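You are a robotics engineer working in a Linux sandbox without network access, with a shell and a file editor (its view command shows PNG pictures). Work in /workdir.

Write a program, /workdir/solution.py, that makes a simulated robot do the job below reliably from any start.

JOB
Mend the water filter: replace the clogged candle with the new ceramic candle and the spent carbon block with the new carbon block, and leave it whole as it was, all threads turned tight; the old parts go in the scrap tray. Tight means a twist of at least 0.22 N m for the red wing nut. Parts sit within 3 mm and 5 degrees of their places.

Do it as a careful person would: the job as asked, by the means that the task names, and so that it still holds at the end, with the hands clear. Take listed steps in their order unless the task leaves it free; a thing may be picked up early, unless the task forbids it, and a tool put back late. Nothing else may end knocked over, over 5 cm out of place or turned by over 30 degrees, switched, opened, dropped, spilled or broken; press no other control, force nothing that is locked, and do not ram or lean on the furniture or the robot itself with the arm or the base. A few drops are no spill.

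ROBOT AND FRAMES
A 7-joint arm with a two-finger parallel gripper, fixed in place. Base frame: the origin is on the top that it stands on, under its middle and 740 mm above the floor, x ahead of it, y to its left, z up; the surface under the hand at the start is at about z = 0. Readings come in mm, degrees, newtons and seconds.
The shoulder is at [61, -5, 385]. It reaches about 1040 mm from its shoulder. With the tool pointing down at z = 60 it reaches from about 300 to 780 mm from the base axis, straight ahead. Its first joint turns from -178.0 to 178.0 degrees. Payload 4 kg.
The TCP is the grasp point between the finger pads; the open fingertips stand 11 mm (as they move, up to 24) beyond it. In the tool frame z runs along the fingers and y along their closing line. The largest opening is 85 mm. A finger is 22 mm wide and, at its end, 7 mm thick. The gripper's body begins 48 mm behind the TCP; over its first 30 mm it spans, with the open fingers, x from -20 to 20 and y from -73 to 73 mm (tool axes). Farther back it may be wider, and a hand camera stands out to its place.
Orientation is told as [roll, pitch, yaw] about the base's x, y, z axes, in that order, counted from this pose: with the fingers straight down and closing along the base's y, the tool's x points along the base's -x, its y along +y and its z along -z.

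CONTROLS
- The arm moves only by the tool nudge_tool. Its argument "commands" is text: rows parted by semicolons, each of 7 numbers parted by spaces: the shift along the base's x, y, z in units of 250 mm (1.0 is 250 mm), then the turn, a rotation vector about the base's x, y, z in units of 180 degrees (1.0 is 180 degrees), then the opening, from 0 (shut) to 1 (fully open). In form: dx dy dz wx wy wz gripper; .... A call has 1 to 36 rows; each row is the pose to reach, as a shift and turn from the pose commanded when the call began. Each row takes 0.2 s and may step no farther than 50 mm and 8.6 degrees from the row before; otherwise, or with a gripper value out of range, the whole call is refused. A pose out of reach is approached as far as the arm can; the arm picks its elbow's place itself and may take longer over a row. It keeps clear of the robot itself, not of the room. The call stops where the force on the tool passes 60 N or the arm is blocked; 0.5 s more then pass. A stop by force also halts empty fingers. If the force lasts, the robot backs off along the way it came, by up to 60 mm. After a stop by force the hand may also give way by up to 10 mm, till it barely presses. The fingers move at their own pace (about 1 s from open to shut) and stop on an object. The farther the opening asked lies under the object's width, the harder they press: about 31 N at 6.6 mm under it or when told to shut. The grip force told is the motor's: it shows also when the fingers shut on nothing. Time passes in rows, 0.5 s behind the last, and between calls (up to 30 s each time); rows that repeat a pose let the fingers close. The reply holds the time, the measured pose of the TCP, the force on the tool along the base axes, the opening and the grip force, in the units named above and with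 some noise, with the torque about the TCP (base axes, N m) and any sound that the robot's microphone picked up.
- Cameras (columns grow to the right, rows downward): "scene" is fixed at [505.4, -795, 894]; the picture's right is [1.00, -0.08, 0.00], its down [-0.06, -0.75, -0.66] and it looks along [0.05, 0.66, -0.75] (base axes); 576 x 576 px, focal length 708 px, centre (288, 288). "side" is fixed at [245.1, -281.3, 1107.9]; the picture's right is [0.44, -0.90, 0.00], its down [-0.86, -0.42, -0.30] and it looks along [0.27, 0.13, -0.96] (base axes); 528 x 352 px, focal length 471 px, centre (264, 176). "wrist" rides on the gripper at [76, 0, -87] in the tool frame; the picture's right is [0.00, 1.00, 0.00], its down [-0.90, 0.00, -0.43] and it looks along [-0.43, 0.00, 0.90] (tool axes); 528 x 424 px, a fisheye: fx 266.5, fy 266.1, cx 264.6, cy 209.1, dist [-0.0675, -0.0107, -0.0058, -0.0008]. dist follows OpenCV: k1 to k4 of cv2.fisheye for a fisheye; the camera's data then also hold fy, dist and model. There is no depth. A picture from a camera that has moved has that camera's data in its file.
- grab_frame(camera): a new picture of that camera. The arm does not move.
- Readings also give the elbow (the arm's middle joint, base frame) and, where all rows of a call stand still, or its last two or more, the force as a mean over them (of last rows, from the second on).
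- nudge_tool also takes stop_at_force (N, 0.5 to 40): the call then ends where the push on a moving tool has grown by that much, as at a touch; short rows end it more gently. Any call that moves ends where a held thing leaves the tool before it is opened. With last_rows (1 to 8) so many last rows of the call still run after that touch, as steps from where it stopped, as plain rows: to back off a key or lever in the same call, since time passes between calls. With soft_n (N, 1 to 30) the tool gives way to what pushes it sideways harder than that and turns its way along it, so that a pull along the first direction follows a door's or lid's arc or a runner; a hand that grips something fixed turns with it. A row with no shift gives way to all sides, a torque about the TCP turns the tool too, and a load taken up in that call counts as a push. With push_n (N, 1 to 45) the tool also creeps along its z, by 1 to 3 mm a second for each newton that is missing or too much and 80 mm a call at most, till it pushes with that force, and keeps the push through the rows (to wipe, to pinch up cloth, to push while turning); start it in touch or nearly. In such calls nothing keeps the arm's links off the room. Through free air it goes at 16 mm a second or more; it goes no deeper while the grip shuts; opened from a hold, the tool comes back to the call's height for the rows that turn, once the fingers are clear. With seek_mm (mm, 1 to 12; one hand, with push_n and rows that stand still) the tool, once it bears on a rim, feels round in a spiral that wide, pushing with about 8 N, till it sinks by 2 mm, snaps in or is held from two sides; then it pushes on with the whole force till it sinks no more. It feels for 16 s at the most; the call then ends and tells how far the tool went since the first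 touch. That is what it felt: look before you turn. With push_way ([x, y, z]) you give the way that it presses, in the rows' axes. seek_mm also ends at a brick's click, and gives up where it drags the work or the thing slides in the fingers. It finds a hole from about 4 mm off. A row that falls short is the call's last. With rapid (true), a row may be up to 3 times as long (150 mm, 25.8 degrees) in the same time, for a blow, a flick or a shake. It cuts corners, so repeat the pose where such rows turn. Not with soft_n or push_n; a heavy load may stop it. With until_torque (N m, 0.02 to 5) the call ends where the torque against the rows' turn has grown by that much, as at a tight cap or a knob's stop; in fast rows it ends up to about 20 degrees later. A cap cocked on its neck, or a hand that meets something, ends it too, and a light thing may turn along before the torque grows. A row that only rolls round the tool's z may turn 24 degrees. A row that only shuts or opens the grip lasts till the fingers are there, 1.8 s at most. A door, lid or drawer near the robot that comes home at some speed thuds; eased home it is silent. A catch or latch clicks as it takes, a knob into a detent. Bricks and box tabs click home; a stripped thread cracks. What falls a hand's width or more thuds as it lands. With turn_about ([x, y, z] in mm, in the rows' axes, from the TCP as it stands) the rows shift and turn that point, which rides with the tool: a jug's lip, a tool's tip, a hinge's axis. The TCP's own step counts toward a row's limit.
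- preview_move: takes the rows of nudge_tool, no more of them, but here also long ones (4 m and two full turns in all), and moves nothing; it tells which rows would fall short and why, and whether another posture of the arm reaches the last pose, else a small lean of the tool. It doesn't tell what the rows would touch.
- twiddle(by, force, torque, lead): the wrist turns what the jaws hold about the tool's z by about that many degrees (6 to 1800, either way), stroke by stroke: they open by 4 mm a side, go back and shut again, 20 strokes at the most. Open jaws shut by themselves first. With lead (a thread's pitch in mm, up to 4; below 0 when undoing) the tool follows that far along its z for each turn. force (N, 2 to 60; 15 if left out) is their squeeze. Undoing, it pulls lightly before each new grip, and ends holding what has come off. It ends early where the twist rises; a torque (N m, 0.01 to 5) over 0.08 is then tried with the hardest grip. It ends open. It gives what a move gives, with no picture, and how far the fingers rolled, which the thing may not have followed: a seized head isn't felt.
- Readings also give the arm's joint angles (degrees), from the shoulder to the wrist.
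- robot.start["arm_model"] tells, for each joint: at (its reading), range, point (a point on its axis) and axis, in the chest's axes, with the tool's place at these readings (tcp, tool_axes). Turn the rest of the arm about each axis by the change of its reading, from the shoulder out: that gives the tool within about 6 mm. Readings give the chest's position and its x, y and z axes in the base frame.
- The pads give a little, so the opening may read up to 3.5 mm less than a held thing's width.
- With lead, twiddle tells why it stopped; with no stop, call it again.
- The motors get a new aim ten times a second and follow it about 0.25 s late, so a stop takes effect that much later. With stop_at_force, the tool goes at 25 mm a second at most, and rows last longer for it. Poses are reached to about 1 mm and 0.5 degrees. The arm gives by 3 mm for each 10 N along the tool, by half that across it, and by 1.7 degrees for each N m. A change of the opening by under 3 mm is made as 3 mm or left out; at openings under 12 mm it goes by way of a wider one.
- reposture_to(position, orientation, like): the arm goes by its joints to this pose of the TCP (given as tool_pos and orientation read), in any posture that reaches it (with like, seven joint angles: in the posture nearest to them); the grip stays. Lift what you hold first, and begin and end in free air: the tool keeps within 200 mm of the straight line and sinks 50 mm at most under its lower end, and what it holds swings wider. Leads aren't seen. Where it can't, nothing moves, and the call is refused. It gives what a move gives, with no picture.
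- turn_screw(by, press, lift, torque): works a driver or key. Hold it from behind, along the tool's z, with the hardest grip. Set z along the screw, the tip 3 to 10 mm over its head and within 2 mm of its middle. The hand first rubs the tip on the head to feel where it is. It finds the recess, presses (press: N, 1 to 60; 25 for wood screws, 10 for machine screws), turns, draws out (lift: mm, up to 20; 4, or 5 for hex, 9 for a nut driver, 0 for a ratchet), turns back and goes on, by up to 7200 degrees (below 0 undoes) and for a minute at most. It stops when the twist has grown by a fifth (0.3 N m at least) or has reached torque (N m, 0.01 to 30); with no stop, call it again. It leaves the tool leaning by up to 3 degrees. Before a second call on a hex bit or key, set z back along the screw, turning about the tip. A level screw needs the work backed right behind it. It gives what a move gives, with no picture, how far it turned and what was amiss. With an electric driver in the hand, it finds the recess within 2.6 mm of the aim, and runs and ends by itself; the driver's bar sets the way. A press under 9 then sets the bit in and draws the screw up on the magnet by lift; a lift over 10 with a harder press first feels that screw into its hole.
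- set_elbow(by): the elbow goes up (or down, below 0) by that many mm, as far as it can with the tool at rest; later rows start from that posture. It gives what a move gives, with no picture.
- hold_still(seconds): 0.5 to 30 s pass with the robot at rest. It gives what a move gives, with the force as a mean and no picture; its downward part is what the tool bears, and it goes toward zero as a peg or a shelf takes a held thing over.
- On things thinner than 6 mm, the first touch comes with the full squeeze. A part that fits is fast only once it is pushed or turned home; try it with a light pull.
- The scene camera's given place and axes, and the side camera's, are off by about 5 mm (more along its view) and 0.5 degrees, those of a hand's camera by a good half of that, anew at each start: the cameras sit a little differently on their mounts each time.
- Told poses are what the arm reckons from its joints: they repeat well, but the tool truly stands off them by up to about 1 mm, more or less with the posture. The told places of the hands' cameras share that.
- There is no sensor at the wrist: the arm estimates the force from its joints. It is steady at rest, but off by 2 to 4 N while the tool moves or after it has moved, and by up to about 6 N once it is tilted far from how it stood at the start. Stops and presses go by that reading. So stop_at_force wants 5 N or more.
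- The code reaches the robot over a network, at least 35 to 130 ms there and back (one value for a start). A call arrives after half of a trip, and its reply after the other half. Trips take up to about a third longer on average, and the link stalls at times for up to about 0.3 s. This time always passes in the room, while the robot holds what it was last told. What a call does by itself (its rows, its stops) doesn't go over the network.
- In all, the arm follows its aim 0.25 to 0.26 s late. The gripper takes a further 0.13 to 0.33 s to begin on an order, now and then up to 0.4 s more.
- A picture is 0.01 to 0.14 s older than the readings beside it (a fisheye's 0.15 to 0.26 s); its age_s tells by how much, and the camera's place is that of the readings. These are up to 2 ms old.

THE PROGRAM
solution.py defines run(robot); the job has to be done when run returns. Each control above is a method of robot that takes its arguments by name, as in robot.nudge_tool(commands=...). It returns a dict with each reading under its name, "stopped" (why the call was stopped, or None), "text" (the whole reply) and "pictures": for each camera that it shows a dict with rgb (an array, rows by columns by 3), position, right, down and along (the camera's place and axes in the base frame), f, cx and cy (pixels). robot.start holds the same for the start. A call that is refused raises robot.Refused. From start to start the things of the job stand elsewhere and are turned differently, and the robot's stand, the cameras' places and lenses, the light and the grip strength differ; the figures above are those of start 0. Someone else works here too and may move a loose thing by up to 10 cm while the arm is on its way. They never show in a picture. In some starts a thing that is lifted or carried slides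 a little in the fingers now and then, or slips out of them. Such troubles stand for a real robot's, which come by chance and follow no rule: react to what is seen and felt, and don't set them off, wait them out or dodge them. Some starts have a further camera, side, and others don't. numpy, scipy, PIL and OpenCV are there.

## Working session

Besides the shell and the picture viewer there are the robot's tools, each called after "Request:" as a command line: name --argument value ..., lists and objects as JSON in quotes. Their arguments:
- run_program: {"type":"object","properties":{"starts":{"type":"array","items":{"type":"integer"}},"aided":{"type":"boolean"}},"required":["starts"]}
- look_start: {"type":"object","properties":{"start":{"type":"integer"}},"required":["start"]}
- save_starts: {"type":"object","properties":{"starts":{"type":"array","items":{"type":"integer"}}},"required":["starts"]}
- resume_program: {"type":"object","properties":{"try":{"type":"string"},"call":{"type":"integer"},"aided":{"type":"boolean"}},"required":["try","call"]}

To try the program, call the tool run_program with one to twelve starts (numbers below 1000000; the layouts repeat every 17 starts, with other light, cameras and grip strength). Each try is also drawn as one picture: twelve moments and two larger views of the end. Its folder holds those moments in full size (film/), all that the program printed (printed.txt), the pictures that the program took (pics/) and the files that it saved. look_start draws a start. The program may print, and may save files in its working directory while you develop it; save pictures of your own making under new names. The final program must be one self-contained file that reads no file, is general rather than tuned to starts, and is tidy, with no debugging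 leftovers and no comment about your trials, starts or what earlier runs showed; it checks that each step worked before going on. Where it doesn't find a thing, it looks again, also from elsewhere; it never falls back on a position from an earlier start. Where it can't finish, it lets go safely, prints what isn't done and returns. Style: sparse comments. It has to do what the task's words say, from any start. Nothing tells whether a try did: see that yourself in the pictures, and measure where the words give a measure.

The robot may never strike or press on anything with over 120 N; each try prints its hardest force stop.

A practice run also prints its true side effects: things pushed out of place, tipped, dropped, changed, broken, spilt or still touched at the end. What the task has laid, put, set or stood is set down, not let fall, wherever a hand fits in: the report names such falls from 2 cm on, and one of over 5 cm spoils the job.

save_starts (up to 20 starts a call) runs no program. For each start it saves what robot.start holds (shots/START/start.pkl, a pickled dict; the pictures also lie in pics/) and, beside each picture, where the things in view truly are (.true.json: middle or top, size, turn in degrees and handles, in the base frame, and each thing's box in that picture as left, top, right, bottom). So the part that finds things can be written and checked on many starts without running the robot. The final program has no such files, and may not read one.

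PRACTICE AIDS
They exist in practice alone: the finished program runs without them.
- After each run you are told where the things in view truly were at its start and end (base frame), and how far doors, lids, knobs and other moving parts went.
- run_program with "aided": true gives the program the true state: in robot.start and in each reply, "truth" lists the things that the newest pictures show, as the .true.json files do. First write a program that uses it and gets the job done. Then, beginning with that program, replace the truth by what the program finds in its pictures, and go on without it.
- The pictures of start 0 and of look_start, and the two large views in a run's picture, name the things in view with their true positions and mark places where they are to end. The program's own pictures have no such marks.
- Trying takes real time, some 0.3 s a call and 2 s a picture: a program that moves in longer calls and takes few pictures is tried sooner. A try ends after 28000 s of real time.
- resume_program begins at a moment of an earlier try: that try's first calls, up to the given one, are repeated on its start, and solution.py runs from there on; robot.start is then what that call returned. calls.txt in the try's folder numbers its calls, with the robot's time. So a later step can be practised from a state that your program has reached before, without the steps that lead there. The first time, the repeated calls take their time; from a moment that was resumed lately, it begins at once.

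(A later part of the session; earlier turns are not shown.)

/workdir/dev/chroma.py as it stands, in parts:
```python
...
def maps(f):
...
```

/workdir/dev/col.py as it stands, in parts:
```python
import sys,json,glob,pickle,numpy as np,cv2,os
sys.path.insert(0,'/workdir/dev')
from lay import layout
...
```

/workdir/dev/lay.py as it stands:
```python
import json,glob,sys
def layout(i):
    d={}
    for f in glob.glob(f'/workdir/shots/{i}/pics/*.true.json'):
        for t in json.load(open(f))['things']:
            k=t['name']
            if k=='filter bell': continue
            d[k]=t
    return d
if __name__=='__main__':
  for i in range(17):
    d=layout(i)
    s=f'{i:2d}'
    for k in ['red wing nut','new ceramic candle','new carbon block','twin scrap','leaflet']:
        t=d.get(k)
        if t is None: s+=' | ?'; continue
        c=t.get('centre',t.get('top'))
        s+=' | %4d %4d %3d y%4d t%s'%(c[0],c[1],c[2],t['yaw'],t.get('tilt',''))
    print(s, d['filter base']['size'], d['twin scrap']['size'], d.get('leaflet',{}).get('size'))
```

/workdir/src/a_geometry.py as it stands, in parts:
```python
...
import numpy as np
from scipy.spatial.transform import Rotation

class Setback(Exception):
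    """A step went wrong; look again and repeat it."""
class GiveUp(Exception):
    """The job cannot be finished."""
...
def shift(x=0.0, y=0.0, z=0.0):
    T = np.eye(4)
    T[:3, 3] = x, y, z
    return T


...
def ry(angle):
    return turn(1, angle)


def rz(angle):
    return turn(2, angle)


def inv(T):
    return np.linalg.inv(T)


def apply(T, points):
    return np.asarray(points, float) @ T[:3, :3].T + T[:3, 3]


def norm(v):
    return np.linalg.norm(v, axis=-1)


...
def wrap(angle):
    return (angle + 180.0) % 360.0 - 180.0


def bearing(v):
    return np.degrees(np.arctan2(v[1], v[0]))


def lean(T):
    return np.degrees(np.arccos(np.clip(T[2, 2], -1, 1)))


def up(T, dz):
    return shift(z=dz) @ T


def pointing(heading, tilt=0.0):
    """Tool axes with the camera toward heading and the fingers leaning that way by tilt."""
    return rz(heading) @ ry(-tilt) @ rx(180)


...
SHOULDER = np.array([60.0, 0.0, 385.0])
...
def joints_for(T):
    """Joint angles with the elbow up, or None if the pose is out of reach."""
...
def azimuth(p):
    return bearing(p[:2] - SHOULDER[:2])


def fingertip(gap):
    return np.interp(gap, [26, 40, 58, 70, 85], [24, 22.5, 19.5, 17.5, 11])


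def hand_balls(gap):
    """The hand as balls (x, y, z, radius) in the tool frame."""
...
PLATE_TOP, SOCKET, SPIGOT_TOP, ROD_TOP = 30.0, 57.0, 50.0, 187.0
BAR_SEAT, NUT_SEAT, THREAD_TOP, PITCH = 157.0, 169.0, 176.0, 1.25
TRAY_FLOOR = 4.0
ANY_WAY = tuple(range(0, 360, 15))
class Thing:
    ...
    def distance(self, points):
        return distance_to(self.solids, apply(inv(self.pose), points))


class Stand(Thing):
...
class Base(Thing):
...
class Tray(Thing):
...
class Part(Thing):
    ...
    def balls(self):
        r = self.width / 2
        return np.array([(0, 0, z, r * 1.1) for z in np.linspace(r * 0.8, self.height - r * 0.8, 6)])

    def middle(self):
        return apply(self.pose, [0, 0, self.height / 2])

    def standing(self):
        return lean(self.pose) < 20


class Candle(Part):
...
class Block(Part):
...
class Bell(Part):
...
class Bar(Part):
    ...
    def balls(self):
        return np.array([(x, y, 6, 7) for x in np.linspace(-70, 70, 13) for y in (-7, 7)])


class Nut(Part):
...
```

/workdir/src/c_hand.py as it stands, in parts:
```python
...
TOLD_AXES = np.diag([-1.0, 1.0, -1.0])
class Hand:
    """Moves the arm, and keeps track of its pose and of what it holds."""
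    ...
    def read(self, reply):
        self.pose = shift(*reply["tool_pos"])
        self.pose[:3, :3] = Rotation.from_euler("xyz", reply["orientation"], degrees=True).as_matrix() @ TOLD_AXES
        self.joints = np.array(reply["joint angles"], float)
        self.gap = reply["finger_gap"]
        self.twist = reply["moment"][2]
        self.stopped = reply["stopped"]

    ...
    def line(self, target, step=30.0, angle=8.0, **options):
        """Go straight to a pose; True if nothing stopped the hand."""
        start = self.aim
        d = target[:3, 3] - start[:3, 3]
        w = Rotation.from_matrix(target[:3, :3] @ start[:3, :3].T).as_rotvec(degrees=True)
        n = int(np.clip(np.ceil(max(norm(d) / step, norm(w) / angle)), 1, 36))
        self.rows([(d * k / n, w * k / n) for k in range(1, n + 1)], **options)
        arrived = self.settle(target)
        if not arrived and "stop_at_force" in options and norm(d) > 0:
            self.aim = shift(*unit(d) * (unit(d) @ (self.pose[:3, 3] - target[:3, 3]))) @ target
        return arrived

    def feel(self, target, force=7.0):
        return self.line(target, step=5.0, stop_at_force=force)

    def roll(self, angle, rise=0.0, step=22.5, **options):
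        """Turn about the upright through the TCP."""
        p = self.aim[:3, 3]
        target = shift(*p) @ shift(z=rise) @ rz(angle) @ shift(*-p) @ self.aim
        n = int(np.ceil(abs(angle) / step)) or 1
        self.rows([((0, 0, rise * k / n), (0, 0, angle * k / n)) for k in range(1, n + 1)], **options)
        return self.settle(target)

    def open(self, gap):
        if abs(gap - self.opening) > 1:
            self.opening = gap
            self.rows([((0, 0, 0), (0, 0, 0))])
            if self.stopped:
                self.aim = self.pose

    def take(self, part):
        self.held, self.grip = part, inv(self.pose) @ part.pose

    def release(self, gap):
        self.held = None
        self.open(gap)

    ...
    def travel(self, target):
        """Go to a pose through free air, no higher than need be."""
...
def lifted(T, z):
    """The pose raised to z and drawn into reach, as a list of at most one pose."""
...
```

View /tmp/a.png

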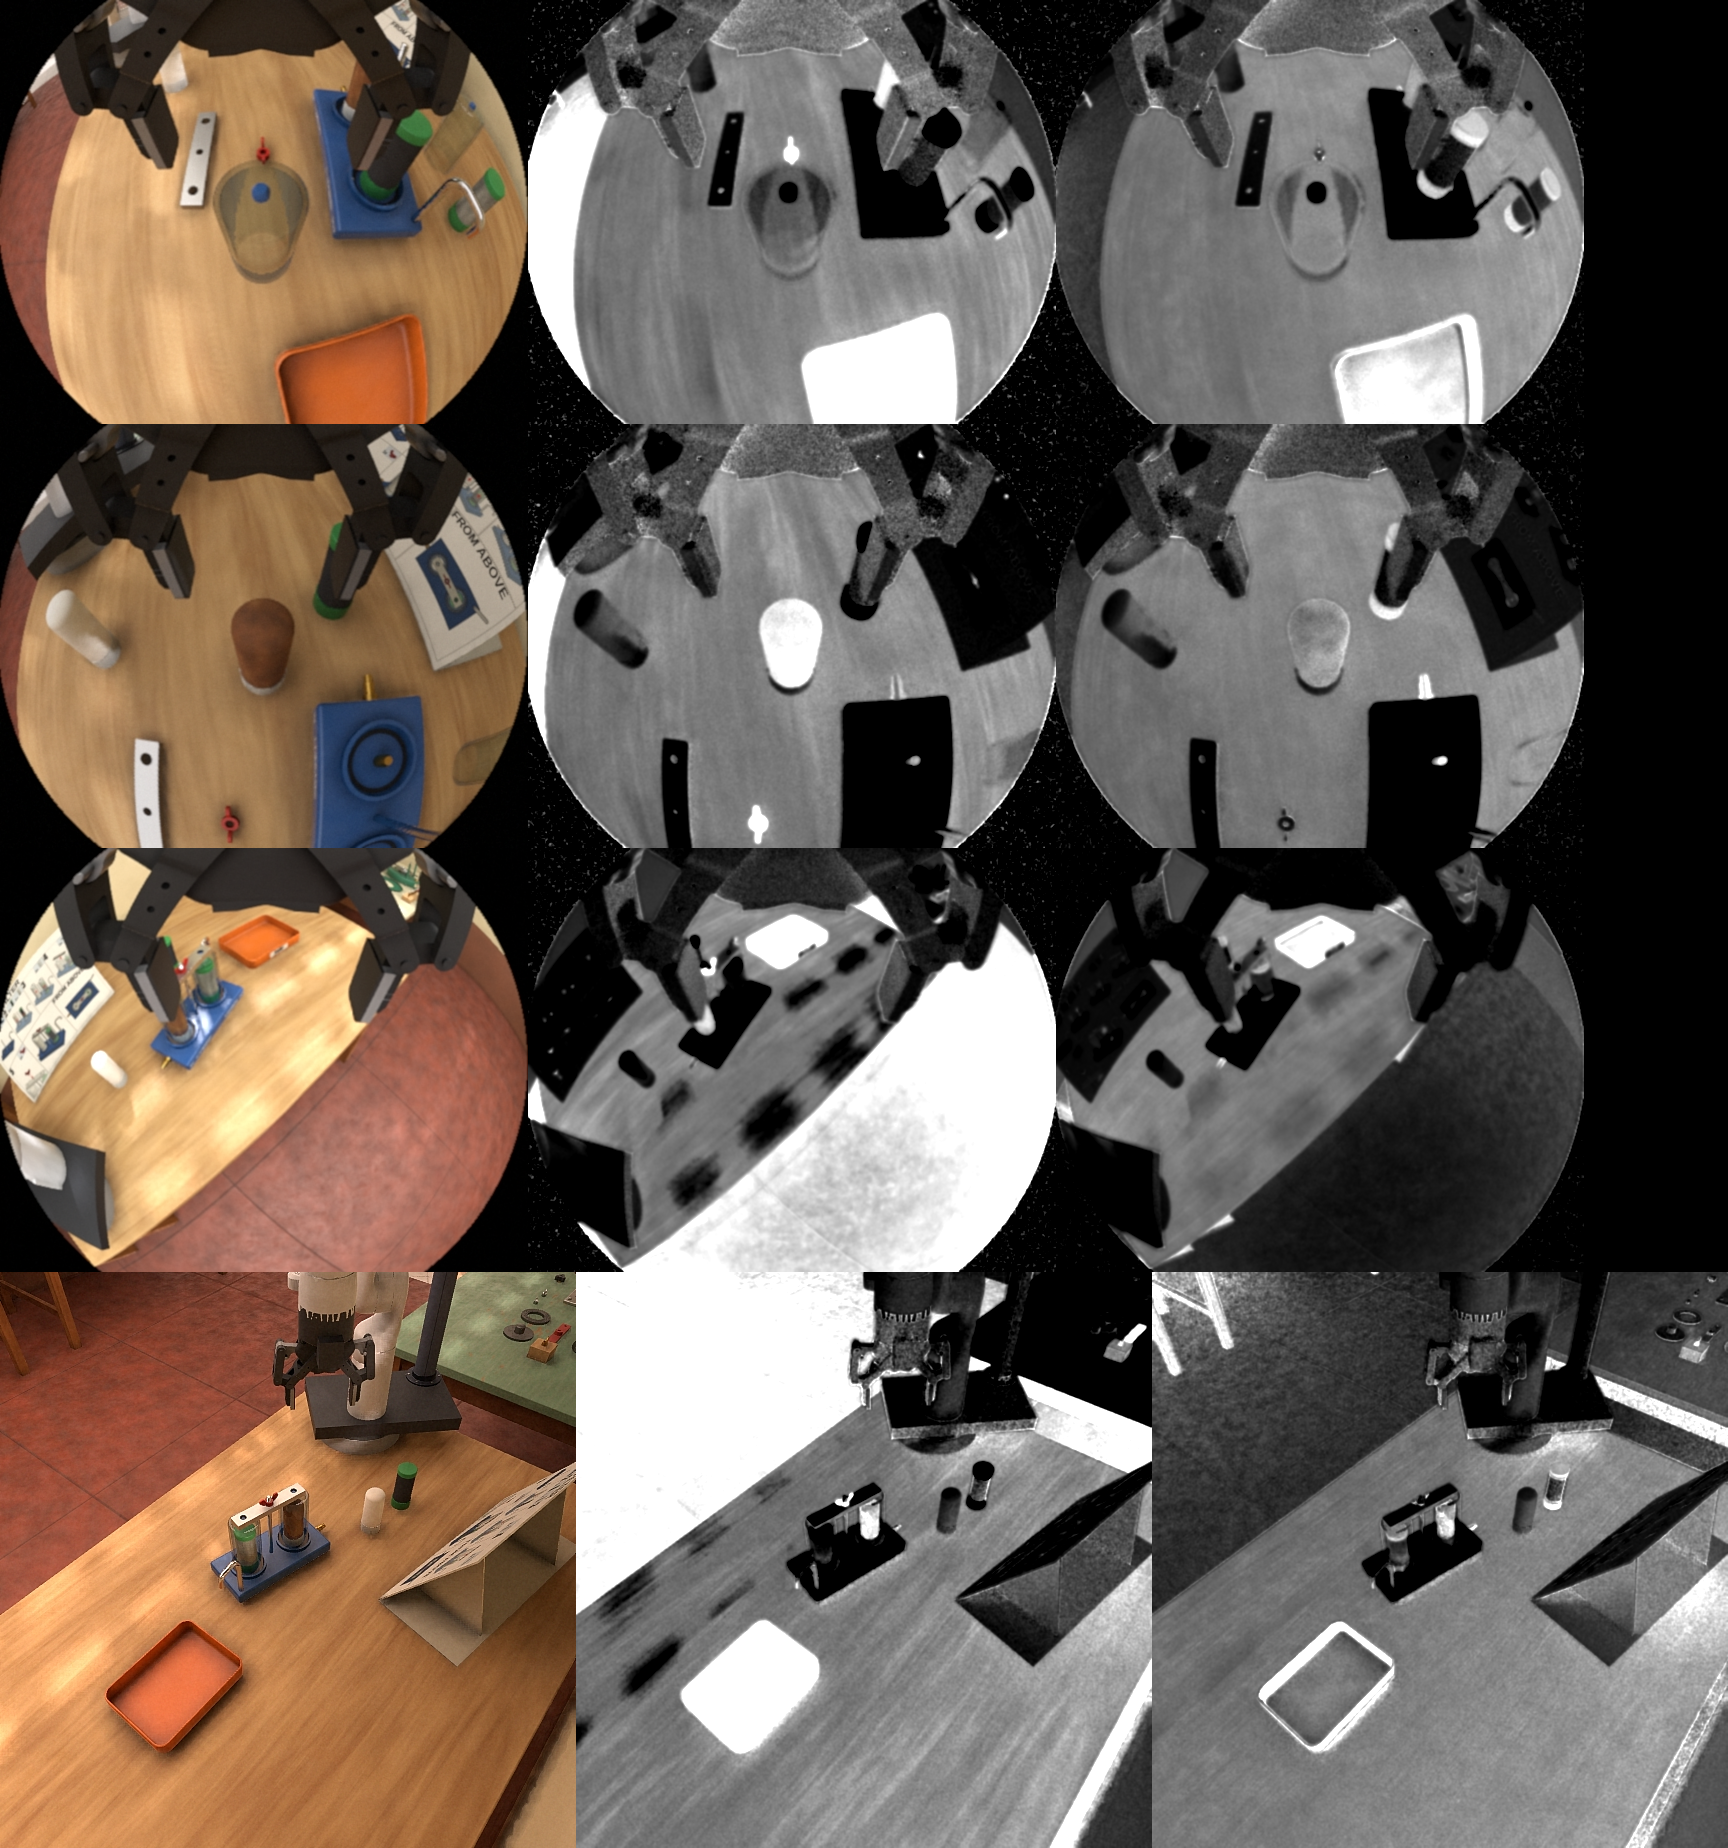

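```bash
cd /workdir; cat > src/b_room.py <<'E'


# ---------------------------------------------------------------- the room

CELL, MAP_CORNER, MAP_SIZE = 10.0, np.array([-600.0, -1100.0]), (190, 220)
TALLEST = 275.0


def map_points():
    i, j = np.indices(MAP_SIZE)
    return np.stack([MAP_CORNER[0] + i * CELL, MAP_CORNER[1] + j * CELL, np.zeros(MAP_SIZE)], axis=-1)


def map_value(grid, points):
    at = (np.asarray(points)[..., :2] - MAP_CORNER) / CELL
    return map_coordinates(grid, [at[..., 0].ravel(), at[..., 1].ravel()], order=1, mode="nearest").reshape(at.shape[:-1])


def disc(radius):
    return cv2.getStructuringElement(cv2.MORPH_ELLIPSE, (2 * radius + 1, 2 * radius + 1))


class Room:
    """Where the things are, where the table is bare and where something tall stands on it."""

    def __init__(self):
        self.stand, self.base, self.tray = Stand("stand", np.eye(4)), Base("filter base"), Tray("scrap tray")
        self.nut, self.bar = Nut("wing nut"), Bar("clamp bar")
        self.bells = [Bell("candle's bell"), Bell("carbon block's bell")]
        self.old = [Candle("clogged candle"), Block("spent carbon block")]
        self.new = [Candle("new candle"), Block("new carbon block")]
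        self.parts = [self.nut, self.bar] + self.bells + self.old + self.new
        self.to_tall = np.full(MAP_SIZE, 1000.0)
        self.to_edge = np.zeros(MAP_SIZE)

    def things(self, skip=()):
        return [t for t in [self.stand, self.base, self.tray] + self.parts if t.pose is not None and t not in skip]

    def seat(self, part):
        """The pose that a part has in the whole filter."""
        if part is self.nut or part is self.bar:
            return self.base.pose @ shift(z=NUT_SEAT if part is self.nut else BAR_SEAT)
        side = next(group.index(part) for group in (self.bells, self.old, self.new) if part in group)
        return self.base.pose @ shift(SOCKET * (2 * side - 1), 0, PLATE_TOP)

    def map_table(self, views):
        points = map_points()
        bare = np.zeros(MAP_SIZE, bool)
        for view in views:
            steep = view.position[2] > 0.55 * norm(points - view.position)
            bare |= steep & (view.sample("wood", points) > 0.5)
        for thing in self.things():
            if thing is self.tray:
                bare |= np.all(np.abs(apply(inv(thing.pose), points)[..., :2]) < (115, 90), axis=-1)
            else:
                above = points.reshape(-1, 3) + (0, 0, 100 if thing is self.stand else 15)
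                bare |= thing.distance(above).reshape(MAP_SIZE) < 15
        bare = cv2.morphologyEx(bare.astype(np.uint8), cv2.MORPH_CLOSE, disc(3))
        bare = cv2.morphologyEx(bare, cv2.MORPH_OPEN, disc(2))
        _, labels = cv2.connectedComponents(bare)
        bare = (labels == np.argmax(np.bincount(labels[bare > 0]))).astype(np.uint8)
        table = cv2.fillConvexPoly(np.zeros_like(bare), cv2.convexHull(cv2.findNonZero(bare)), 1)
        tall = cv2.morphologyEx(table - bare, cv2.MORPH_OPEN, disc(3))
        self.to_edge = cv2.distanceTransform(bare, cv2.DIST_L2, 5) * CELL - CELL / 2
        self.to_tall = np.minimum(cv2.distanceTransform(1 - tall, cv2.DIST_L2, 5), 100) * CELL - CELL / 2

    def clearances(self, poses, balls, skip=()):
        """Free space round the balls in each pose: a row for each thing, then tall things, then the table."""
        poses = np.asarray(poses)
        points = (np.einsum("nij,bj->nbi", poses[:, :3, :3], balls[:, :3]) + poses[:, None, :3, 3]).reshape(-1, 3)
        rows = [thing.distance(points) for thing in self.things(skip)]
        rows.append(np.hypot(np.maximum(map_value(self.to_tall, points), 0), np.maximum(points[:, 2] - TALLEST, 0)))
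        rows.append(points[:, 2])
        return (np.reshape(rows, (len(rows), len(poses), -1)) - balls[:, 3]).min(axis=2)

    def free_spots(self, part, count=8):
        """Bare places to set a part down, with their costs, the best first."""
        points = map_points()[::2, ::2].reshape(-1, 3)
        reach = norm(points[:, :2] - SHOULDER[:2])
        points, reach = points[(reach > 290) & (reach < 680)], reach[(reach > 290) & (reach < 680)]
        size = 76 if part is self.bar else 30
        others = [t.distance(points + (0, 0, z)) for t in self.things([part]) for z in (10, 100)]
        space = np.minimum(np.min(others, axis=0), map_value(self.to_tall, points) - 40) - size
        edge = map_value(self.to_edge, points) - size
        in_tray = np.all(np.abs(apply(inv(self.tray.pose), points)[:, :2]) < (100, 75), axis=-1)
        cost = (0.1 * norm(points[:, :2] - part.middle()[:2]) + 0.5 * np.maximum(95 - space, 0)
                + 0.4 * np.maximum(130 - edge, 0) + 0.3 * np.maximum(np.abs(reach - 490) - 130, 0))
        cost[(space < 25) | (edge < 30) | in_tray] = np.inf
        spots = []
        while len(spots) < count and cost.min() < np.inf:
            best = np.argmin(cost)
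            spots.append((cost[best], shift(*points[best])))
            cost[norm(points - points[best]) < 70] = np.inf
        return spots

    def tray_spots(self, part):
        """Places on the tray's floor that leave the other half to the other old part."""
        spots = [self.tray.pose @ shift(x, y, TRAY_FLOOR) for x in (-48, 48) for y in (0, -22, 22)]
        return [(0.2 * abs((inv(self.tray.pose) @ T)[1, 3]), T) for T in spots
                if all(other.distance(T[None, :3, 3] + (0, 0, 20))[0] > 30 for other in self.old if other is not part)]
E
cat > src/d_plan.py <<'E'


# ---------------------------------------------------------------- choosing grips

TILTS = (0, 10, -10, 20, -20, 32, -32, 45, -45, 57, -57, 70, -70, 90, -90)
SPARE_OPENING = 24.0
HOVER = 55.0


def grip_pose(part, heading, tilt):
    """The tool's pose in the part's frame."""
    return shift(z=part.grip_height) @ pointing(heading, tilt) @ shift(z=-part.grip_reach)


def above_table(T, gap):
    """The pose, raised just enough for the fingertips to pass over the table."""
    corners = [(x, y, fingertip(gap)) for x in (-11, 11) for y in (-gap / 2 - 7, gap / 2 + 7)]
    return up(T, max(0.0, 2.0 - apply(T, corners)[:, 2].min()))


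def opening_for(part):
    return min(part.width + SPARE_OPENING, 85.0)


def pose_cost(room, part, T, rise):
    """How awkward it is to have the open hand round the part at T, and to come and go from above."""
    postures = [joints_for(up(T, dz)) for dz in (-3, rise / 2, rise)]
    if any(q is None for q in postures):
        return np.inf
    poses = [up(T, dz) for dz in np.linspace(0, rise, 4)]
    clear = room.clearances(poses, hand_balls(opening_for(part)), skip=[part]).min(axis=1)
    if clear.min() < 0.5:
        return np.inf
    q = postures[-1]
    return (0.08 * np.sum(np.maximum(25 - clear[:-1], 0) ** 2) + 0.03 * abs(q[6]) + 0.3 * max(abs(q[6]) - 125, 0)
            + 0.3 * max(35 - q[3], 0) + 0.5 * max(postures[0][3] - 135, 0))


def rise_for(room, part, pose):
    """How far a part must go up from a pose to be free of the filter, the tray or the table."""
    on_base = apply(inv(room.base.pose), pose[:3, 3])
    if abs(on_base[0]) > 105 or abs(on_base[1]) > 55 or lean(pose) > 30:
        return HOVER
    clear_at = {Nut: ROD_TOP + 14, Bar: ROD_TOP + 14, Bell: 154.0}.get(type(part), SPIGOT_TOP + 25)
    return max(clear_at - pose[2, 3], 25.0)


def plan_move(room, part, goals, most_tilt=90, heading_matters=False):
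    """The cheapest grip that suits the part where it is and at one of the goals, a list of (cost, pose).

    Returns the tool's pose to grip at and the part's pose to be, or None.
    """
    best, choice = np.inf, None
    rise = max(rise_for(room, part, part.pose), HOVER)
    for tilt in TILTS:
        base_cost = 0.5 * abs(tilt)
        if abs(tilt) > most_tilt or base_cost >= best:
            break
        picks = []
        for heading in part.headings:
            wanted = part.pose @ grip_pose(part, heading, tilt)
            T = above_table(wanted, part.width)
            if T[2, 3] - wanted[2, 3] < 9:
                askew = abs(T[2, 1]) * 40
                picks.append((base_cost + askew + pose_cost(room, part, T, rise), heading, T))
        picks = sorted((p for p in picks if p[0] < best), key=lambda p: p[0])
        for goal_cost, goal in goals:
            if not picks or picks[0][0] + goal_cost >= best:
                continue
            grip = inv(part.pose) @ picks[0][2]
            for spin in part.headings if heading_matters and part is room.bar else ANY_WAY:
                same = [p for p in picks if p[1] == (picks[0][1] + spin) % 360]
                pick, end, extra = picks[0], goal @ rz(spin), 0
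                if heading_matters and part.keeps_heading:
                    pick, end, extra = (same[0], goal, 0) if same else (pick, end, 40)
                T = end @ (grip if pick is picks[0] else inv(part.pose) @ pick[2])
                cost = pick[0] + goal_cost + extra + pose_cost(room, part, T, rise_for(room, part, end))
                if cost < np.inf:
                    cost += 0.03 * abs(joints_for(T)[6] - joints_for(pick[2])[6])
                if cost < best:
                    best, choice = cost, (pick[2], end)
    return choice
E
cat > src/e_job.py <<'E'


# ---------------------------------------------------------------- the job

NUT_OPENING = 52.0
TIGHT = 0.45


class Job:
    def __init__(self, robot):
        self.room = Room()
        self.hand = Hand(robot, self.room)
        self.eyes = Eyes(robot, self.hand, self.room)
        self.half_turns = 0

    def steps(self):
        room = self.room
        yield "find the things", self.eyes.survey
        yield "measure the filter", self.eyes.calibrate
        for part in [room.nut, room.bar] + room.bells:
            yield "take off the " + part.name, lambda part=part: self.bring(part, "table")
        for old, new in zip(room.old, room.new):
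            yield "scrap the " + old.name, lambda part=old: self.bring(part, "tray")
            yield "fit the " + new.name, lambda part=new: self.bring(part, "filter")
        for part in room.bells + [room.bar, room.nut]:
            yield "put back the " + part.name, lambda part=part: self.bring(part, "filter")
        yield "tighten the wing nut", self.tighten

    def whereabouts(self, part):
        room = self.room
        off = inv(room.seat(part)) @ part.pose
        if part is room.nut:
            if norm(off[:2, 3]) < 3 and -2 < off[2, 3] < THREAD_TOP - NUT_SEAT + 3 and lean(off) < 8:
                return "filter"
        elif norm(off[:2, 3]) < 3 and abs(off[2, 3]) < 2.5 and lean(off) < 4:
            return "filter"
        if np.all(np.abs(apply(inv(room.tray.pose), part.middle())) < (92, 67, 70)):
            return "tray"
        on_base = np.abs(apply(inv(room.base.pose), part.middle()))
        return "table" if on_base[0] > 125 or on_base[1] > 75 else None

    def bring(self, part, place):
        """Get a part onto the table, into the tray or into its seat in the filter."""
        for _ in range(8):
            try:
                if self.whereabouts(part) == place:
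                    return
                goal, target = self.pick(part, place)
                self.put(part, goal, target)
                self.eyes.check(part)
            except Setback as setback:
                self.recover(setback, part)
        raise GiveUp("it went wrong too often")

    def recover(self, setback, part):
        print("Setback: %s." % setback)
        hand = self.hand
        if hand.held:
            self.set_down()
        hand.open(max(hand.opening, opening_for(part)))
        self.back_off()
        self.eyes.find(part)

    def back_off(self):
        for raised in lifted(self.hand.aim, self.hand.aim[2, 3] + HOVER):
            self.hand.line(raised, step=15)

    def set_down(self):
        raise GiveUp("holding")

    def plan(self, part, place):
        """A grip and a goal; where no grip suits both ends, the goal is a stop on the table."""
        room = self.room
        if place == "filter":
            move = part.standing() and plan_move(room, part, [(0, room.seat(part))], 20, heading_matters=True)
        elif place == "tray":
            move = plan_move(room, part, room.tray_spots(part))
        else:
            move = None
        if move:
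            return move + (place,)
        spots = room.free_spots(part)
        move = plan_move(room, part, spots)
        if not move and not part.standing():
            flat = [(cost, spot @ rz(azimuth(spot[:3, 3]) + way) @ shift(-part.height / 2, 0, part.width / 2) @ ry(90))
                    for cost, spot in spots[:3] for way in (0, 180)]
            move = plan_move(room, part, flat)
        if not move:
            raise GiveUp("the %s cannot be reached" % part.name)
        return move + ("table",)

    def pick(self, part, place):
        hand, room = self.hand, self.room
        if part is room.nut and self.whereabouts(part) == "filter":
            self.unscrew()
            return self.plan_held(part), "table"
        for _ in range(6):
            T, goal, target = self.plan(part, place)
            grip = inv(part.pose) @ T
            hand.open(opening_for(part))
            hand.travel(up(T, HOVER))
            if self.eyes.check(part) > 8:
                continue
            T = above_table(part.pose @ grip, part.width)
            hand.line(up(T, HOVER - 10))
            if not hand.feel(T):
                raise Setback("the hand met something on its way to the " + part.name)
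            if self.eyes.check(part) < 4:
                break
            self.back_off()
        else:
            raise Setback("the %s does not stay put" % part.name)
        self.grasp(part)
        hand.line(up(hand.aim, rise_for(room, part, part.pose)), step=12)
        return goal, target

    def grasp(self, part):
        hand = self.hand
        hand.open(0)
        if abs(hand.gap - part.width) > 3.5:
            raise Setback("the fingers missed the " + part.name)
        hand.take(part)

    def plan_held(self, part):
        """The best free spot for the part in the hand."""
        options = [(cost + pose_cost(self.room, part, spot @ rz(spin) @ inv(self.hand.grip), HOVER), spot @ rz(spin))
                   for cost, spot in self.room.free_spots(part, 4) for spin in ANY_WAY]
        cost, goal = min(options, key=lambda option: option[0], default=(np.inf, None))
        if cost == np.inf:
            raise GiveUp("there is no room for the " + part.name)
        return goal

    def put(self, part, goal, place):
        hand, room = self.hand, self.room
        if place == "filter" and part is room.nut:
            goal = up(goal, THREAD_TOP - NUT_SEAT)
        rise = rise_for(room, part, goal)
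        self.eyes.check_grip()
        hand.travel(up(goal, rise) @ inv(hand.grip))
        self.eyes.check_grip()
        T = goal @ inv(hand.grip)
        if place == "filter":
            self.insert(part, T, rise)
        else:
            hand.line(up(T, 14), step=12)
            if hand.feel(up(T, -6)):
                hand.feel(up(T, -25))
        hand.release(opening_for(part))
        hand.line(up(hand.aim, HOVER), step=15)

    def insert(self, part, T, rise):
        """Lower the held part into its seat; where it lands on a rim, try again a little to the side."""
        hand = self.hand
        reach = {Nut: 1.0, Bar: 1.0, Bell: 2.0}.get(type(part), 3.0)
        ring = [(r * np.cos(a), r * np.sin(a)) for r, n in ((1.2, 6), (2.4, 10))
                for a in np.linspace(0, 2 * np.pi, n, endpoint=False)]
        start = rise - 8
        for dx, dy in [(0, 0)] + ring:
            aim = shift(dx * reach, dy * reach) @ T
            hand.line(up(aim, start), step=10)
            hand.feel(up(aim, -5))
            high = hand.pose[2, 3] - T[2, 3]
            print("   insert", dx, dy, "high %.1f" % high)
            if high < 3:
                return
            start = high + 4
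            hand.line(up(hand.aim, 4), step=10)
        raise Setback("the %s does not go into its seat" % part.name)

    def nut_pose(self, height, spin):
        """The tool's pose to pinch the nut's hub, with the last joint at spin."""
        x, y = self.room.base.pose[:2, 3]
        nut = self.room.nut
        return shift(x, y, height + nut.grip_height + nut.grip_reach) @ pointing(azimuth(np.array([x, y])) + spin)

    def reach_nut(self, way):
        """Put the open fingers round the nut, ready for a stroke; returns the last joint's angle."""
        hand, nut = self.hand, self.room.nut
        spin = (bearing(nut.pose[:2, 0]) - azimuth(nut.pose[:3, 3]) + 90 + 50 * way) % 180 - 90 - 50 * way
        T = self.nut_pose(nut.pose[2, 3], spin)
        hand.open(NUT_OPENING)
        hand.travel(up(T, 30))
        if not hand.feel(T):
            raise Setback("the hand met something on its way to the nut")
        return spin

    def unscrew(self):
        hand, nut = self.hand, self.room.nut
        angle = 90 - self.reach_nut(1)
        for _ in range(30):
            self.pinch_nut()
            hand.roll(angle, PITCH * angle / 360)
            self.half_turns += angle / 180
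            level, height = hand.aim, hand.pose[2, 3]
            hand.line(up(level, 2.5), step=1.5)
            print("   stroke", self.half_turns, "gap", hand.gap, "rose %.1f" % (hand.pose[2, 3] - height), hand.joints.round())
            if hand.pose[2, 3] - height > 1.6:
                hand.line(up(level, 4.0), step=1.5)
                if hand.pose[2, 3] - height > 3.0:
                    break
            hand.line(level)
            hand.open(NUT_OPENING)
            angle = 180
            hand.roll(-angle)
        else:
            raise GiveUp("the nut does not come free")
        nut.pose = hand.pose @ inv(grip_pose(nut, 0, 0))
        hand.take(nut)
        hand.line(up(hand.aim, rise_for(self.room, nut, nut.pose)), step=6)

    def pinch_nut(self):
        self.hand.open(0)
        if not 12 < self.hand.gap < 30:
            raise Setback("the fingers missed the wing nut")

    def tighten(self):
        hand, nut = self.hand, self.room.nut
        angle = 90 + self.reach_nut(-1)
        lowest = self.nut_pose(NUT_SEAT, 0)[2, 3]
        done = 0
        for _ in range(30):
            self.pinch_nut()
            sink = min(PITCH * angle / 360, hand.aim[2, 3] - lowest)
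            turned, tight = 0, False
            if done + angle / 180 < self.half_turns - 2:
                hand.roll(-angle, -sink)
                turned = angle
            else:
                twists = [0, 0]
                while turned < angle - 1 and not tight:
                    step = min(12, angle - turned)
                    hand.roll(-step, -sink * step / angle, step=6)
                    turned += step
                    twists.append(hand.twist)
                    tight = np.mean(twists[-2:]) > TIGHT
                    self.eyes.log_nut(turned)
                print("   twists", twists)
            done += turned / 180
            print("   stroke", done, "gap", hand.gap, "twist", hand.twist, hand.pose[:3, 3], hand.joints.round())
            hand.open(NUT_OPENING)
            if tight:
                break
            angle = 180
            hand.roll(angle)
        else:
            raise GiveUp("the nut does not get tight")
        hand.line(up(hand.aim, HOVER), step=15)
        self.eyes.check(nut)


def run(robot):
    job = Job(robot)
    steps = list(job.steps())
    for n, (name, step) in enumerate(steps):
        try:
            print("Step:", name)
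            step()
        except (GiveUp, Setback) as trouble:
            print("Stopped: %s. Not done: %s." % (trouble, "; ".join(name for name, _ in steps[n:])))
            return
    print("The filter is mended.")
E
cat > src/c_view.py <<'E'


# ---------------------------------------------------------------- pictures

def ramp(x, low, high):
    return np.clip((x - low) / (high - low), 0, 1)


class View:
    """A picture with its camera. Colours are told relative to the table's wood."""

    def __init__(self, picture, wood=None):
        self.lens = picture
        self.camera = shift(*picture["position"])
        axes = np.column_stack([picture["right"], picture["down"], picture["along"]])
        self.camera[:3, :3] = Rotation.from_matrix(axes).as_matrix()
        self.position = self.camera[:3, 3]
        self.rgb = np.asarray(picture["rgb"], np.float32)
        r, g, b = np.moveaxis(cv2.GaussianBlur(self.rgb, (0, 0), 0.7) + 4, -1, 0)
        red, yellow = np.log(r / g), np.log(g / b)
        if wood is None:
            likely = (red > 0.17) & (red < 0.45) & (yellow > 0.33) & (yellow < 0.6) & (g > 70) & (r < 250)
            wood = [np.median(c[likely]) for c in (red, yellow, g)] if likely.sum() > 500 else [0.26, 0.44, 135.0]
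        self.wood = wood
        red, yellow, light = red - wood[0], yellow - wood[1], g / wood[2]
        red = np.where(r > 252, np.maximum(red, np.minimum(0.6 * yellow + 0.08, 0)), red)
        self.maps = {"wood": ramp(np.abs(red), 0.11, 0.07) * ramp(np.abs(yellow), 0.15, 0.09) * ramp(light, 0.38, 0.5)}

    def project(self, points):
        lens = self.lens
        x, y, z = np.moveaxis((points - self.position) @ self.camera[:3, :3], -1, 0)
        if "dist" in lens:
            r = np.maximum(np.hypot(x, y), 1e-9)
            t = np.minimum(np.arctan2(r, z), 1.35)
            scale = t * np.polyval([*lens["dist"][::-1], 1], t * t) / r
        else:
            scale = 1 / np.maximum(z, 1e-3)
        return np.stack([lens["cx"] + lens["f"] * scale * x, lens["cy"] + lens.get("fy", lens["f"]) * scale * y], axis=-1)

    def sample(self, name, points):
        at = self.project(points)
        return map_coordinates(self.maps[name], [at[..., 1], at[..., 0]], order=1)
E
sed -i 's/^from scipy.spatial.transform import Rotation/from scipy.ndimage import map_coordinates\nfrom scipy.spatial.transform import Rotation/' src/a_geometry.py
cat > dev/truth_eyes.py <<'E'


import json, time, os
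NAMES = {"wing nut": "red wing nut", "clamp bar": "clamp bar", "candle's bell": "filter bell", "carbon block's bell": "filter bell",
         "clogged candle": "clogged candle", "spent carbon block": "spent carbon block", "new candle": "new ceramic candle", "new carbon block": "new carbon block"}

class Eyes:
    def __init__(self, robot, hand, room):
        self.robot, self.hand, self.room = robot, hand, room
        self.truth = {}
        self.views = [View(p) for p in robot.start["pictures"].values()]
        self.t0 = time.time()
        self.note(robot.start)

    def note(self, o):
        fresh = {}
        for t in o["truth"]:
            fresh.setdefault(t["name"], []).append(t)
        self.truth.update(fresh); self.fresh = fresh

    def snap(self, tag, cam="wrist"):
        o = self.robot.grab_frame(camera=cam)
        self.note(o)
        pic = o["pictures"][cam]
        h = self.hand
        with open("log.jsonl", "a") as f:
            f.write(json.dumps(dict(tag=tag, cam=cam, call=self.robot.calls, pose=h.pose.tolist(), gap=h.gap, joints=h.joints.tolist(), held=h.held and h.held.name,
                                    truth=o["truth"], position=list(map(float, pic["position"])))) + "\n")
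        return View(pic, self.views[-1].wood if cam == "wrist" and False else None)

    def true_pose(self, part, view=None):
        ts = self.fresh.get(NAMES[part.name])
        if not ts:
            self.snap("scene", "scene")
            ts = self.fresh.get(NAMES[part.name]) or self.truth[NAMES[part.name]]
        if isinstance(part, Bell):
            other = self.room.bells[1 - self.room.bells.index(part)]
            ts = sorted(ts, key=lambda t: norm(np.array(t["centre"]) - part.middle()) - norm(np.array(t["centre"]) - other.middle()))
        t = ts[0]
        c = np.array(t["centre"], float)
        self.told = t
        if t["tilt"] < 30:
            yaw = t["yaw"]
            if part.pose is not None and isinstance(part, (Bar, Nut)) and abs(wrap(yaw - bearing(part.pose[:2, 0]))) > 90: yaw += 180
            foot = t["foot_top_z"][0] if t["tilt"] == 0 else c[2] - part.height / 2
            return shift(c[0], c[1], foot) @ rz(yaw)
        if isinstance(part, (Bar, Nut)) or abs(t["tilt"] - 90) > 5:
            raise GiveUp("odd pose %s" % t)
        v = self.snap("lying")
        best = None
        for s in (90, -90):
            T = shift(*c) @ rz(t["yaw"] + s) @ ry(90) @ shift(z=-part.height / 2)
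            if isinstance(part, Bell):
                u = v.project(apply(T, [0, 0, 131])).round().astype(int)
                w = v.rgb[max(u[1] - 5, 0):u[1] + 6, max(u[0] - 5, 0):u[0] + 6]
                score = (w[..., 2] - w[..., 0]).max() if w.size else -50
            else:
                score = LYING * s
            if best is None or score > best[0]: best = score, T
        return best[1]

    def survey(self):
        room, hand = self.room, self.hand
        t = self.truth["red wing nut"][0]
        room.base.pose = shift(*t["centre"][:2]) @ rz(self.truth["filter base"][0]["yaw"])
        for part in [room.nut, room.bar] + room.bells + room.old:
            part.pose = room.seat(part)
        t = self.truth["twin scrap"][0]
        room.tray.pose = shift(*t["top"][:2]) @ rz(t["yaw"])
        az = azimuth(room.base.pose[:3, 3])
        hand.open(85)
        order = (-40, 0, 40) if azimuth(hand.pose[:3, 3]) < az else (40, 0, -40)
        for d in order:
            hand.travel(shift(*SHOULDER[:2]) @ rz(az + d) @ shift(480, 0, 400) @ pointing(0, 12 if d else 30))
            self.views.append(self.snap("survey"))
        for cam in self.robot.start["pictures"]:
            if cam != "wrist": self.views.append(self.snap("survey", cam))
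        self.fresh = self.truth
        for part in room.new:
            part.pose = self.true_pose(part)
        room.map_table(self.views)
        im = np.zeros(MAP_SIZE + (3,), np.uint8); im[room.to_edge > 0] = (80, 130, 170); im[room.to_tall < 0] = (255, 255, 255)
        for t in room.things(): im[t.distance(map_points().reshape(-1, 3) + (0, 0, 20)).reshape(MAP_SIZE) < 3] = (255, 0, 0)
        cv2.imwrite("map.png", cv2.resize(im[::-1, ::-1], None, fx=3, fy=3, interpolation=cv2.INTER_NEAREST))

    def calibrate(self):
        hand, room = self.hand, self.room
        p = room.base.pose[:3, 3]
        for spin, z in ((-135, 225), (-45, 270), (45, 225), (135, 270), (0, 225)):
            hand.travel(shift(p[0], p[1], z) @ pointing(azimuth(p) + spin))
            self.snap("calib")

    def check(self, part):
        self.snap("check " + part.name)
        T = self.true_pose(part)
        moved = norm(apply(T, [0, 0, part.height / 2]) - part.middle())
        print("   check", part.name, "moved %.1f" % moved, self.told["centre"], self.told["yaw"], self.told["tilt"], "t=%.0f real %.0f" % (self.robot.clock, time.time() - self.t0))
        if moved > 2.5 or abs(lean(T) - lean(part.pose)) > 3 or isinstance(part, (Nut, Bar)) and abs(wrap(bearing(T[:2, 0]) - bearing(part.pose[:2, 0]))) > 4:
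            part.pose = T
        else:
            part.pose = shift(*(apply(T, [0, 0, part.height / 2]) - part.middle())) @ part.pose
        if moved > 5:
            self.robot.hold_still(seconds=1)
            return moved + self.check(part)
        return moved

    def check_grip(self):
        hand = self.hand; part = hand.held
        self.snap("held " + part.name)
        ts = self.fresh.get(NAMES[part.name], [])
        ts = sorted(ts, key=lambda t: norm(np.array(t["centre"]) - part.middle()))
        if ts:
            d = np.array(ts[0]["centre"]) - part.middle()
            print("   held", part.name, "off", (hand.pose[:3, :3].T @ d).round(1), "tilt", ts[0]["tilt"], "expected %.0f" % lean(part.pose), "gap", hand.gap)
            if 1.8 < norm(d) < 30:
                part.pose = shift(*d) @ part.pose
                hand.take(part)

    def find(self, part):
        self.robot.hold_still(seconds=2)
        self.snap("find " + part.name, "scene")
        self.check(part)
        for other in self.room.parts:
            ts = self.truth.get(NAMES[other.name], [])
            d = min(norm(np.array(t["centre"]) - other.middle()) for t in ts)
            if d > 4: print("   ALSO MOVED", other.name, ts)

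    def log_nut(self, turned):
        if turned % 36 == 0 or self.hand.twist > 0.3:
            self.snap("tighten")
            print("      nut", turned, "twist", self.hand.twist, "gap", self.hand.gap, "heading %.0f" % bearing(self.hand.pose[:2, 0]), [(t["yaw"], t["foot_top_z"]) for t in self.fresh.get("red wing nut", [])])

LYING = 1

class Spy:
    def __init__(self, robot):
        self._r, self.calls, self.clock = robot, 0, 0
        self.start, self.Refused = robot.start, robot.Refused
        self.f = open("calls.log", "w")
    def __getattr__(self, name):
        def call(**kw):
            o = getattr(self._r, name)(**kw)
            self.calls += 1
            if "clock" in o:
                keys = ['clock','tool_pos','orientation','force','moment','finger_gap','gripper_force']
                ex = [l for l in o['text'].split('\n') if l.split(':')[0] not in keys + ['elbow','chest position','chest axes',"joints allow a turn about the tool's z of",'joint angles','mean force']]
                if name != "grab_frame":
                    self.clock = o["clock"]
                    self.f.write("%d %s %s j=%s %s\n" % (self.calls, name[:5], ' '.join(str(o.get(k)).replace(' ','') for k in keys), [round(v) for v in o.get('joint angles', [])], '; '.join(ex))); self.f.flush()
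            return o
        return call
_run = run
def run(robot):
    _run(Spy(robot))
E
cat > dev/fake.py <<'E'
"""Kinematic stand-in to exercise the planner offline."""
import sys, pickle, os, time, json
sys.path.insert(0, '/workdir/dev')
os.makedirs('/tmp/fake', exist_ok=True); os.chdir('/tmp/fake')
src = open('/workdir/solution.py').read()
exec(src)
from lay import layout
class Fake:
    class Refused(Exception): pass
    def __init__(s, n):
        s.start = pickle.load(open(f'/workdir/shots/{n}/start.pkl', 'rb')); s.L = layout(n)
        s.start['truth'] = list(s.L.values()); s.clock = 0; s.job = None
        s.T = shift(*s.start['tool_pos']); s.T[:3,:3] = Rotation.from_euler('xyz', s.start['orientation'], degrees=True).as_matrix() @ TOLD_AXES
        s.gap = 85; s.q = np.array(s.start['joint angles']); s.calls = 0
    def reply(s, stopped=None):
        q = joints_for(s.T)
        if q is not None: s.q = q
        return dict(stopped=stopped, text='', clock=s.clock, tool_pos=s.T[:3,3].tolist(), orientation=Rotation.from_matrix(s.T[:3,:3] @ TOLD_AXES).as_euler('xyz', degrees=True).tolist(), moment=[0,0,0.5], finger_gap=s.gap, **{'joint angles': s.q.tolist()})
    def nudge_tool(s, commands, **kw):
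        rows = [np.array(r.split(), float) for r in commands.split(';')]; r = rows[-1]
        T = s.T.copy(); T[:3,3] += r[:3]*250; T[:3,:3] = Rotation.from_rotvec(r[3:6]*180, degrees=True).as_matrix() @ T[:3,:3]
        s.clock += 0.6 + 0.2*len(rows); st = None
        if 'stop_at_force' in kw and s.job.hand.held: T = up(T, 5.5); st = 'force'
        s.T = T
        s.gap = r[6]*85 if r[6] > 0 else s.width
        return s.reply(st)
    def reposture_to(s, position, orientation, like):
        s.T = shift(*position); s.T[:3,:3] = Rotation.from_euler('xyz', orientation, degrees=True).as_matrix() @ TOLD_AXES
        s.clock += 0.9 + np.abs(np.array(like) - s.q).max()/20
        if V: print('      swing', np.round(position), np.round(like))
        return s.reply()
class FakeEyes(Eyes):
    def snap(s, tag, cam='wrist'): return s.views[0]
    def check(s, part):
        s.robot.width = part.width; return 0
    def check_grip(s): pass
    def log_nut(s, t): pass
Eyes = FakeEyes
V = '-v' in sys.argv
_plan = Job.plan
def plan(s, part, place):
    T, goal, target = _plan(s, part, place)
    print('   %-20s -> %-6s grip at %s lean %3.0f j7 %4.0f | goal %s lean %.0f | clear %.0f / %.0f' % (part.name, target, T[:3,3].round(), 180 - lean(T), joints_for(T)[6], goal[:3,3].round(), lean(goal),
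        s.room.clearances([T], hand_balls(opening_for(part)), [part])[:-1].min(), s.room.clearances([goal @ inv(part.pose) @ T], hand_balls(opening_for(part)), [part])[:-1].min()))
    return T, goal, target
Job.plan = plan
_print = print
def print(*a):
    if V or not (str(a[0]).startswith(('Step', '   stroke', '   insert', '   twists'))): _print(*a)
for n in [int(a) for a in sys.argv[1:] if a[0] != '-']:
    t0 = time.time(); r = Fake(n); r.width = 15.2
    _init = Job.__init__
    def init(s, robot): _init(s, robot); r.job = s
    Job.__init__ = init; _print('== layout', n); _run(r); Job.__init__ = _init
    os.replace('map.png', f'map{n}.png')
    _print('   sim %.0f s, cpu %.0f s' % (r.clock, time.time() - t0))
E
cat > build1.sh <<'E'
cd /workdir; cat src/a_geometry.py src/b_room.py src/c_view.py src/c_hand.py src/d_plan.py src/e_job.py dev/truth_eyes.py > solution.py
E
sh build1.sh; python3 dev/fake.py 0 -v
```

```text
== layout 0
Step: find the things
      swing [477. 238. 400.] [30. 16.  0. 90.  0. 62.  0.]
      swing [532. -85. 400.] [-10.   6.   0. 110.   0.  34.   0.]
      swing [ 367. -369.  400.] [-50.  16.   0.  90.   0.  62.   0.]
Step: measure the filter
      swing [604. -98. 225.] [ -10.   42.    0.   79.   -0.   59. -135.]
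      swing [604. -98. 270.] [-10.  39.   0.  75.   0.  65. -45.]
      swing [604. -98. 225.] [-10.  42.   0.  79.   0.  59.  45.]
      swing [604. -98. 270.] [-10.  39.   0.  75.  -0.  65. 135.]
      swing [604. -98. 225.] [-10.  42.   0.  79.   0.  59.   0.]
Step: take off the wing nut
      swing [604. -98. 225.] [-10.  42.   0.  79.   0.  59. -46.]
   stroke 0.7543770281536272 gap 15.2 rose 2.5 [-10.  44.   0.  80.  -0.  55.  90.]
      swing [604. -98. 286.] [-10.  38.   0.  74.   0.  68.  90.]
      swing [ 440. -180.   81.] [-25.  45.   0. 112.   0.  23.  -5.]
Step: take off the clamp bar
   clamp bar            -> table  grip at [604. -98. 183.] lean   0 j7  -46 | goal [ 480. -340.    0.] lean 0 | clear 21 / 99
      swing [ 440. -180.  216.] [-25.  29.   0. 107.   0.  44.  -5.]
      swing [604. -98. 238.] [-10.  41.   0.  78.   0.  61. -46.]
      swing [604. -98. 286.] [-10.  38.   0.  74.   0.  68. -46.]
      swing [ 480. -340.   81.] [-39.  54.   0.  87.  -0.  40. -36.]
Step: take off the candle's bell
   candle's bell        -> table  grip at [572. -51. 136.] lean   0 j7  -20 | goal [400. -60.   0.] lean 0 | clear 21 / 67
      swing [572. -51. 286.] [ -6.  34.   0.  83.   0.  64. -20.]
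      swing [572. -51. 191.] [ -6.  41.   0.  90.   0.  50. -20.]
      swing [572. -51. 296.] [ -6.  33.   0.  82.   0.  65. -20.]
      swing [400. -60. 296.] [-10.  13.   0. 114.   0.  53. -20.]
      swing [400. -60. 161.] [-10.  29.   0. 124.   0.  26. -20.]
Step: take off the carbon block's bell
   carbon block's bell  -> table  grip at [ 636. -145.  136.] lean   0 j7    3 | goal [ 320. -260.    0.] lean 0 | clear 20 / 101
      swing [ 636. -145.  260.] [-14.  45.   0.  65.   0.  69.   3.]
      swing [ 636. -145.  191.] [-14.  50.   0.  70.   0.  60.   3.]
      swing [ 636. -145.  296.] [-14.  44.   0.  62.   0.  75.   3.]
      swing [ 320. -260.  161.] [-45.  31.   0. 120.   0.  29.   0.]
Step: scrap the clogged candle
   clogged candle       -> tray   grip at [572. -51. 114.] lean  10 j7   -8 | goal [ 723. -341.    4.] lean 0 | clear 23 / 46
      swing [ 320. -260.  190.] [-45.  27.   0. 119.   0.  34.   0.]
      swing [572. -51. 190.] [ -5.  36.   0. 101.   2.  33.  -7.]
      swing [572. -51. 169.] [ -5.  38.   0. 102.   2.  30.  -8.]
      swing [572. -51. 313.] [-5. 26.  0. 92.  1. 52. -7.]
      swing [ 723. -341.  313.] [-27.  66.   0.  14.   1.  91.  -3.]
      swing [ 723. -341.  143.] [-27.  68.   0.  39.   1.  63.  -3.]
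Step: fit the new candle
   new candle           -> filter grip at [ 274. -116.   84.] lean  20 j7    2 | goal [572. -51.  30.] lean 0 | clear 45 / 30
      swing [ 723. -341.  169.] [-27.  67.   0.  37.   1.  66.  -3.]
      swing [ 274. -116.  169.] [-26.  31.   0. 124.   3.  45.   3.]
      swing [ 274. -116.  139.] [-26.  36.   0. 125.   3.  39.   3.]
      swing [ 274. -116.  239.] [-26.  21.   0. 120.   2.  58.   4.]
      swing [572. -51. 159.] [  5.  40.   0. 104.  36.  30.  89.]
   insert 0 0 high 0.5
Step: scrap the spent carbon block
   spent carbon block   -> tray   grip at [ 636. -145.  116.] lean  20 j7  159 | goal [ 775. -424.    4.] lean 0 | clear 20 / 28
      swing [572. -51. 270.] [  5.  29.   0.  98.  25.  45. 103.]
      swing [ 636. -145.  171.] [-18.  67.   0.  39.  -8.  93. 158.]
      swing [ 636. -145.  245.] [-18.  64.   0.  33.  -8. 102. 157.]
      swing [ 758. -414.  245.] [-31.  69.   0.  22.  -0.  69.   1.]
      swing [ 775. -424.  145.] [-31.  79.   0.  16.  -0.  65.   1.]
Step: fit the new carbon block
   new carbon block     -> filter grip at [454.  81.  86.] lean  10 j7  -30 | goal [ 636. -145.   30.] lean 0 | clear 31 / 17
      swing [ 758. -414.  276.] [-31.  69.   0.  15.  -0.  76.   1.]
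      swing [454.  81. 276.] [  7.  26.   0.  99.  -7.  63. -36.]
      swing [454.  81. 141.] [  7.  40.   0. 107. -10.  41. -32.]
      swing [454.  81. 311.] [  7.  24.   0.  96.  -7.  68. -37.]
      swing [ 636. -145.  311.] [-14.  53.   0.  42.   1.  95.   3.]
      swing [ 636. -145.  161.] [-14.  60.   0.  55.   1.  75.   3.]
   insert 0 0 high 0.5
Step: put back the candle's bell
   candle's bell        -> filter grip at [400. -60. 106.] lean   0 j7  -20 | goal [572. -51.  30.] lean 0 | clear 86 / 21
      swing [ 636. -145.  226.] [-14.  56.   0.  52.   1.  83.   3.]
      swing [400. -60. 226.] [-10.  20.   0. 120.  -0.  39. -20.]
      swing [400. -60. 160.] [-10.  29.   0. 124.  -0.  26. -20.]
      swing [400. -60. 296.] [-10.  13.   0. 114.  -0.  53. -20.]
      swing [572. -51. 296.] [ -6.  33.   0.  82.   0.  65. -20.]
      swing [572. -51. 260.] [ -6.  35.   0.  85.   0.  60. -20.]
   insert 0 0 high 0.5
Step: put back the carbon block's bell
   carbon block's bell  -> filter grip at [ 320. -260.  106.] lean   0 j7    0 | goal [ 636. -145.   30.] lean 0 | clear 115 / 20
      swing [572. -51. 226.] [ -6.  38.   0.  88.   0.  55. -20.]
      swing [ 320. -260.  160.] [-45.  31.   0. 120.   0.  29.   0.]
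      swing [ 636. -145.  296.] [-14.  44.   0.  62.   0.  75.   3.]
      swing [ 636. -145.  260.] [-14.  45.   0.  65.   0.  69.   3.]
   insert 0 0 high 0.5
Step: put back the clamp bar
   clamp bar            -> filter grip at [ 480. -340.   26.] lean   0 j7  -36 | goal [604. -98. 157.] lean 0 | clear 99 / 21
      swing [ 636. -145.  251.] [-14.  46.   0.  66.   0.  68.   3.]
      swing [ 480. -340.   81.] [-39.  54.   0.  87.   0.  40. -36.]
      swing [604. -98. 286.] [-10.  38.   0.  74.  -0.  68. -46.]
      swing [604. -98. 228.] [-10.  42.   0.  79.  -0.  59. -46.]
   insert 0 0 high 0.5
Step: put back the wing nut
   wing nut             -> filter grip at [ 440. -180.   26.] lean   0 j7   -5 | goal [604. -98. 169.] lean 0 | clear 75 / 9
      swing [ 440. -180.  216.] [-25.  29.   0. 107.   0.  44.  -5.]
      swing [ 440. -180.   81.] [-25.  45.   0. 112.   0.  23.  -5.]
      swing [604. -98. 286.] [-10.  38.   0.  74.  -0.  68. -46.]
      swing [604. -98. 228.] [-10.  42.   0.  79.  -0.  59. -46.]
   insert 0 0 high 0.5
Step: tighten the wing nut
      swing [604. -98. 232.] [-10.  42.   0.  78.  -0.  60. 134.]
   twists [0, 0, 0.5, 0.5]
   stroke 0.13333333333333333 gap 15.2 twist 0.5 [604.    -98.    202.415] [-10.  44.   0.  80.  -0.  56. 110.]
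The filter is mended.
   sim 348 s, cpu 9 s
```

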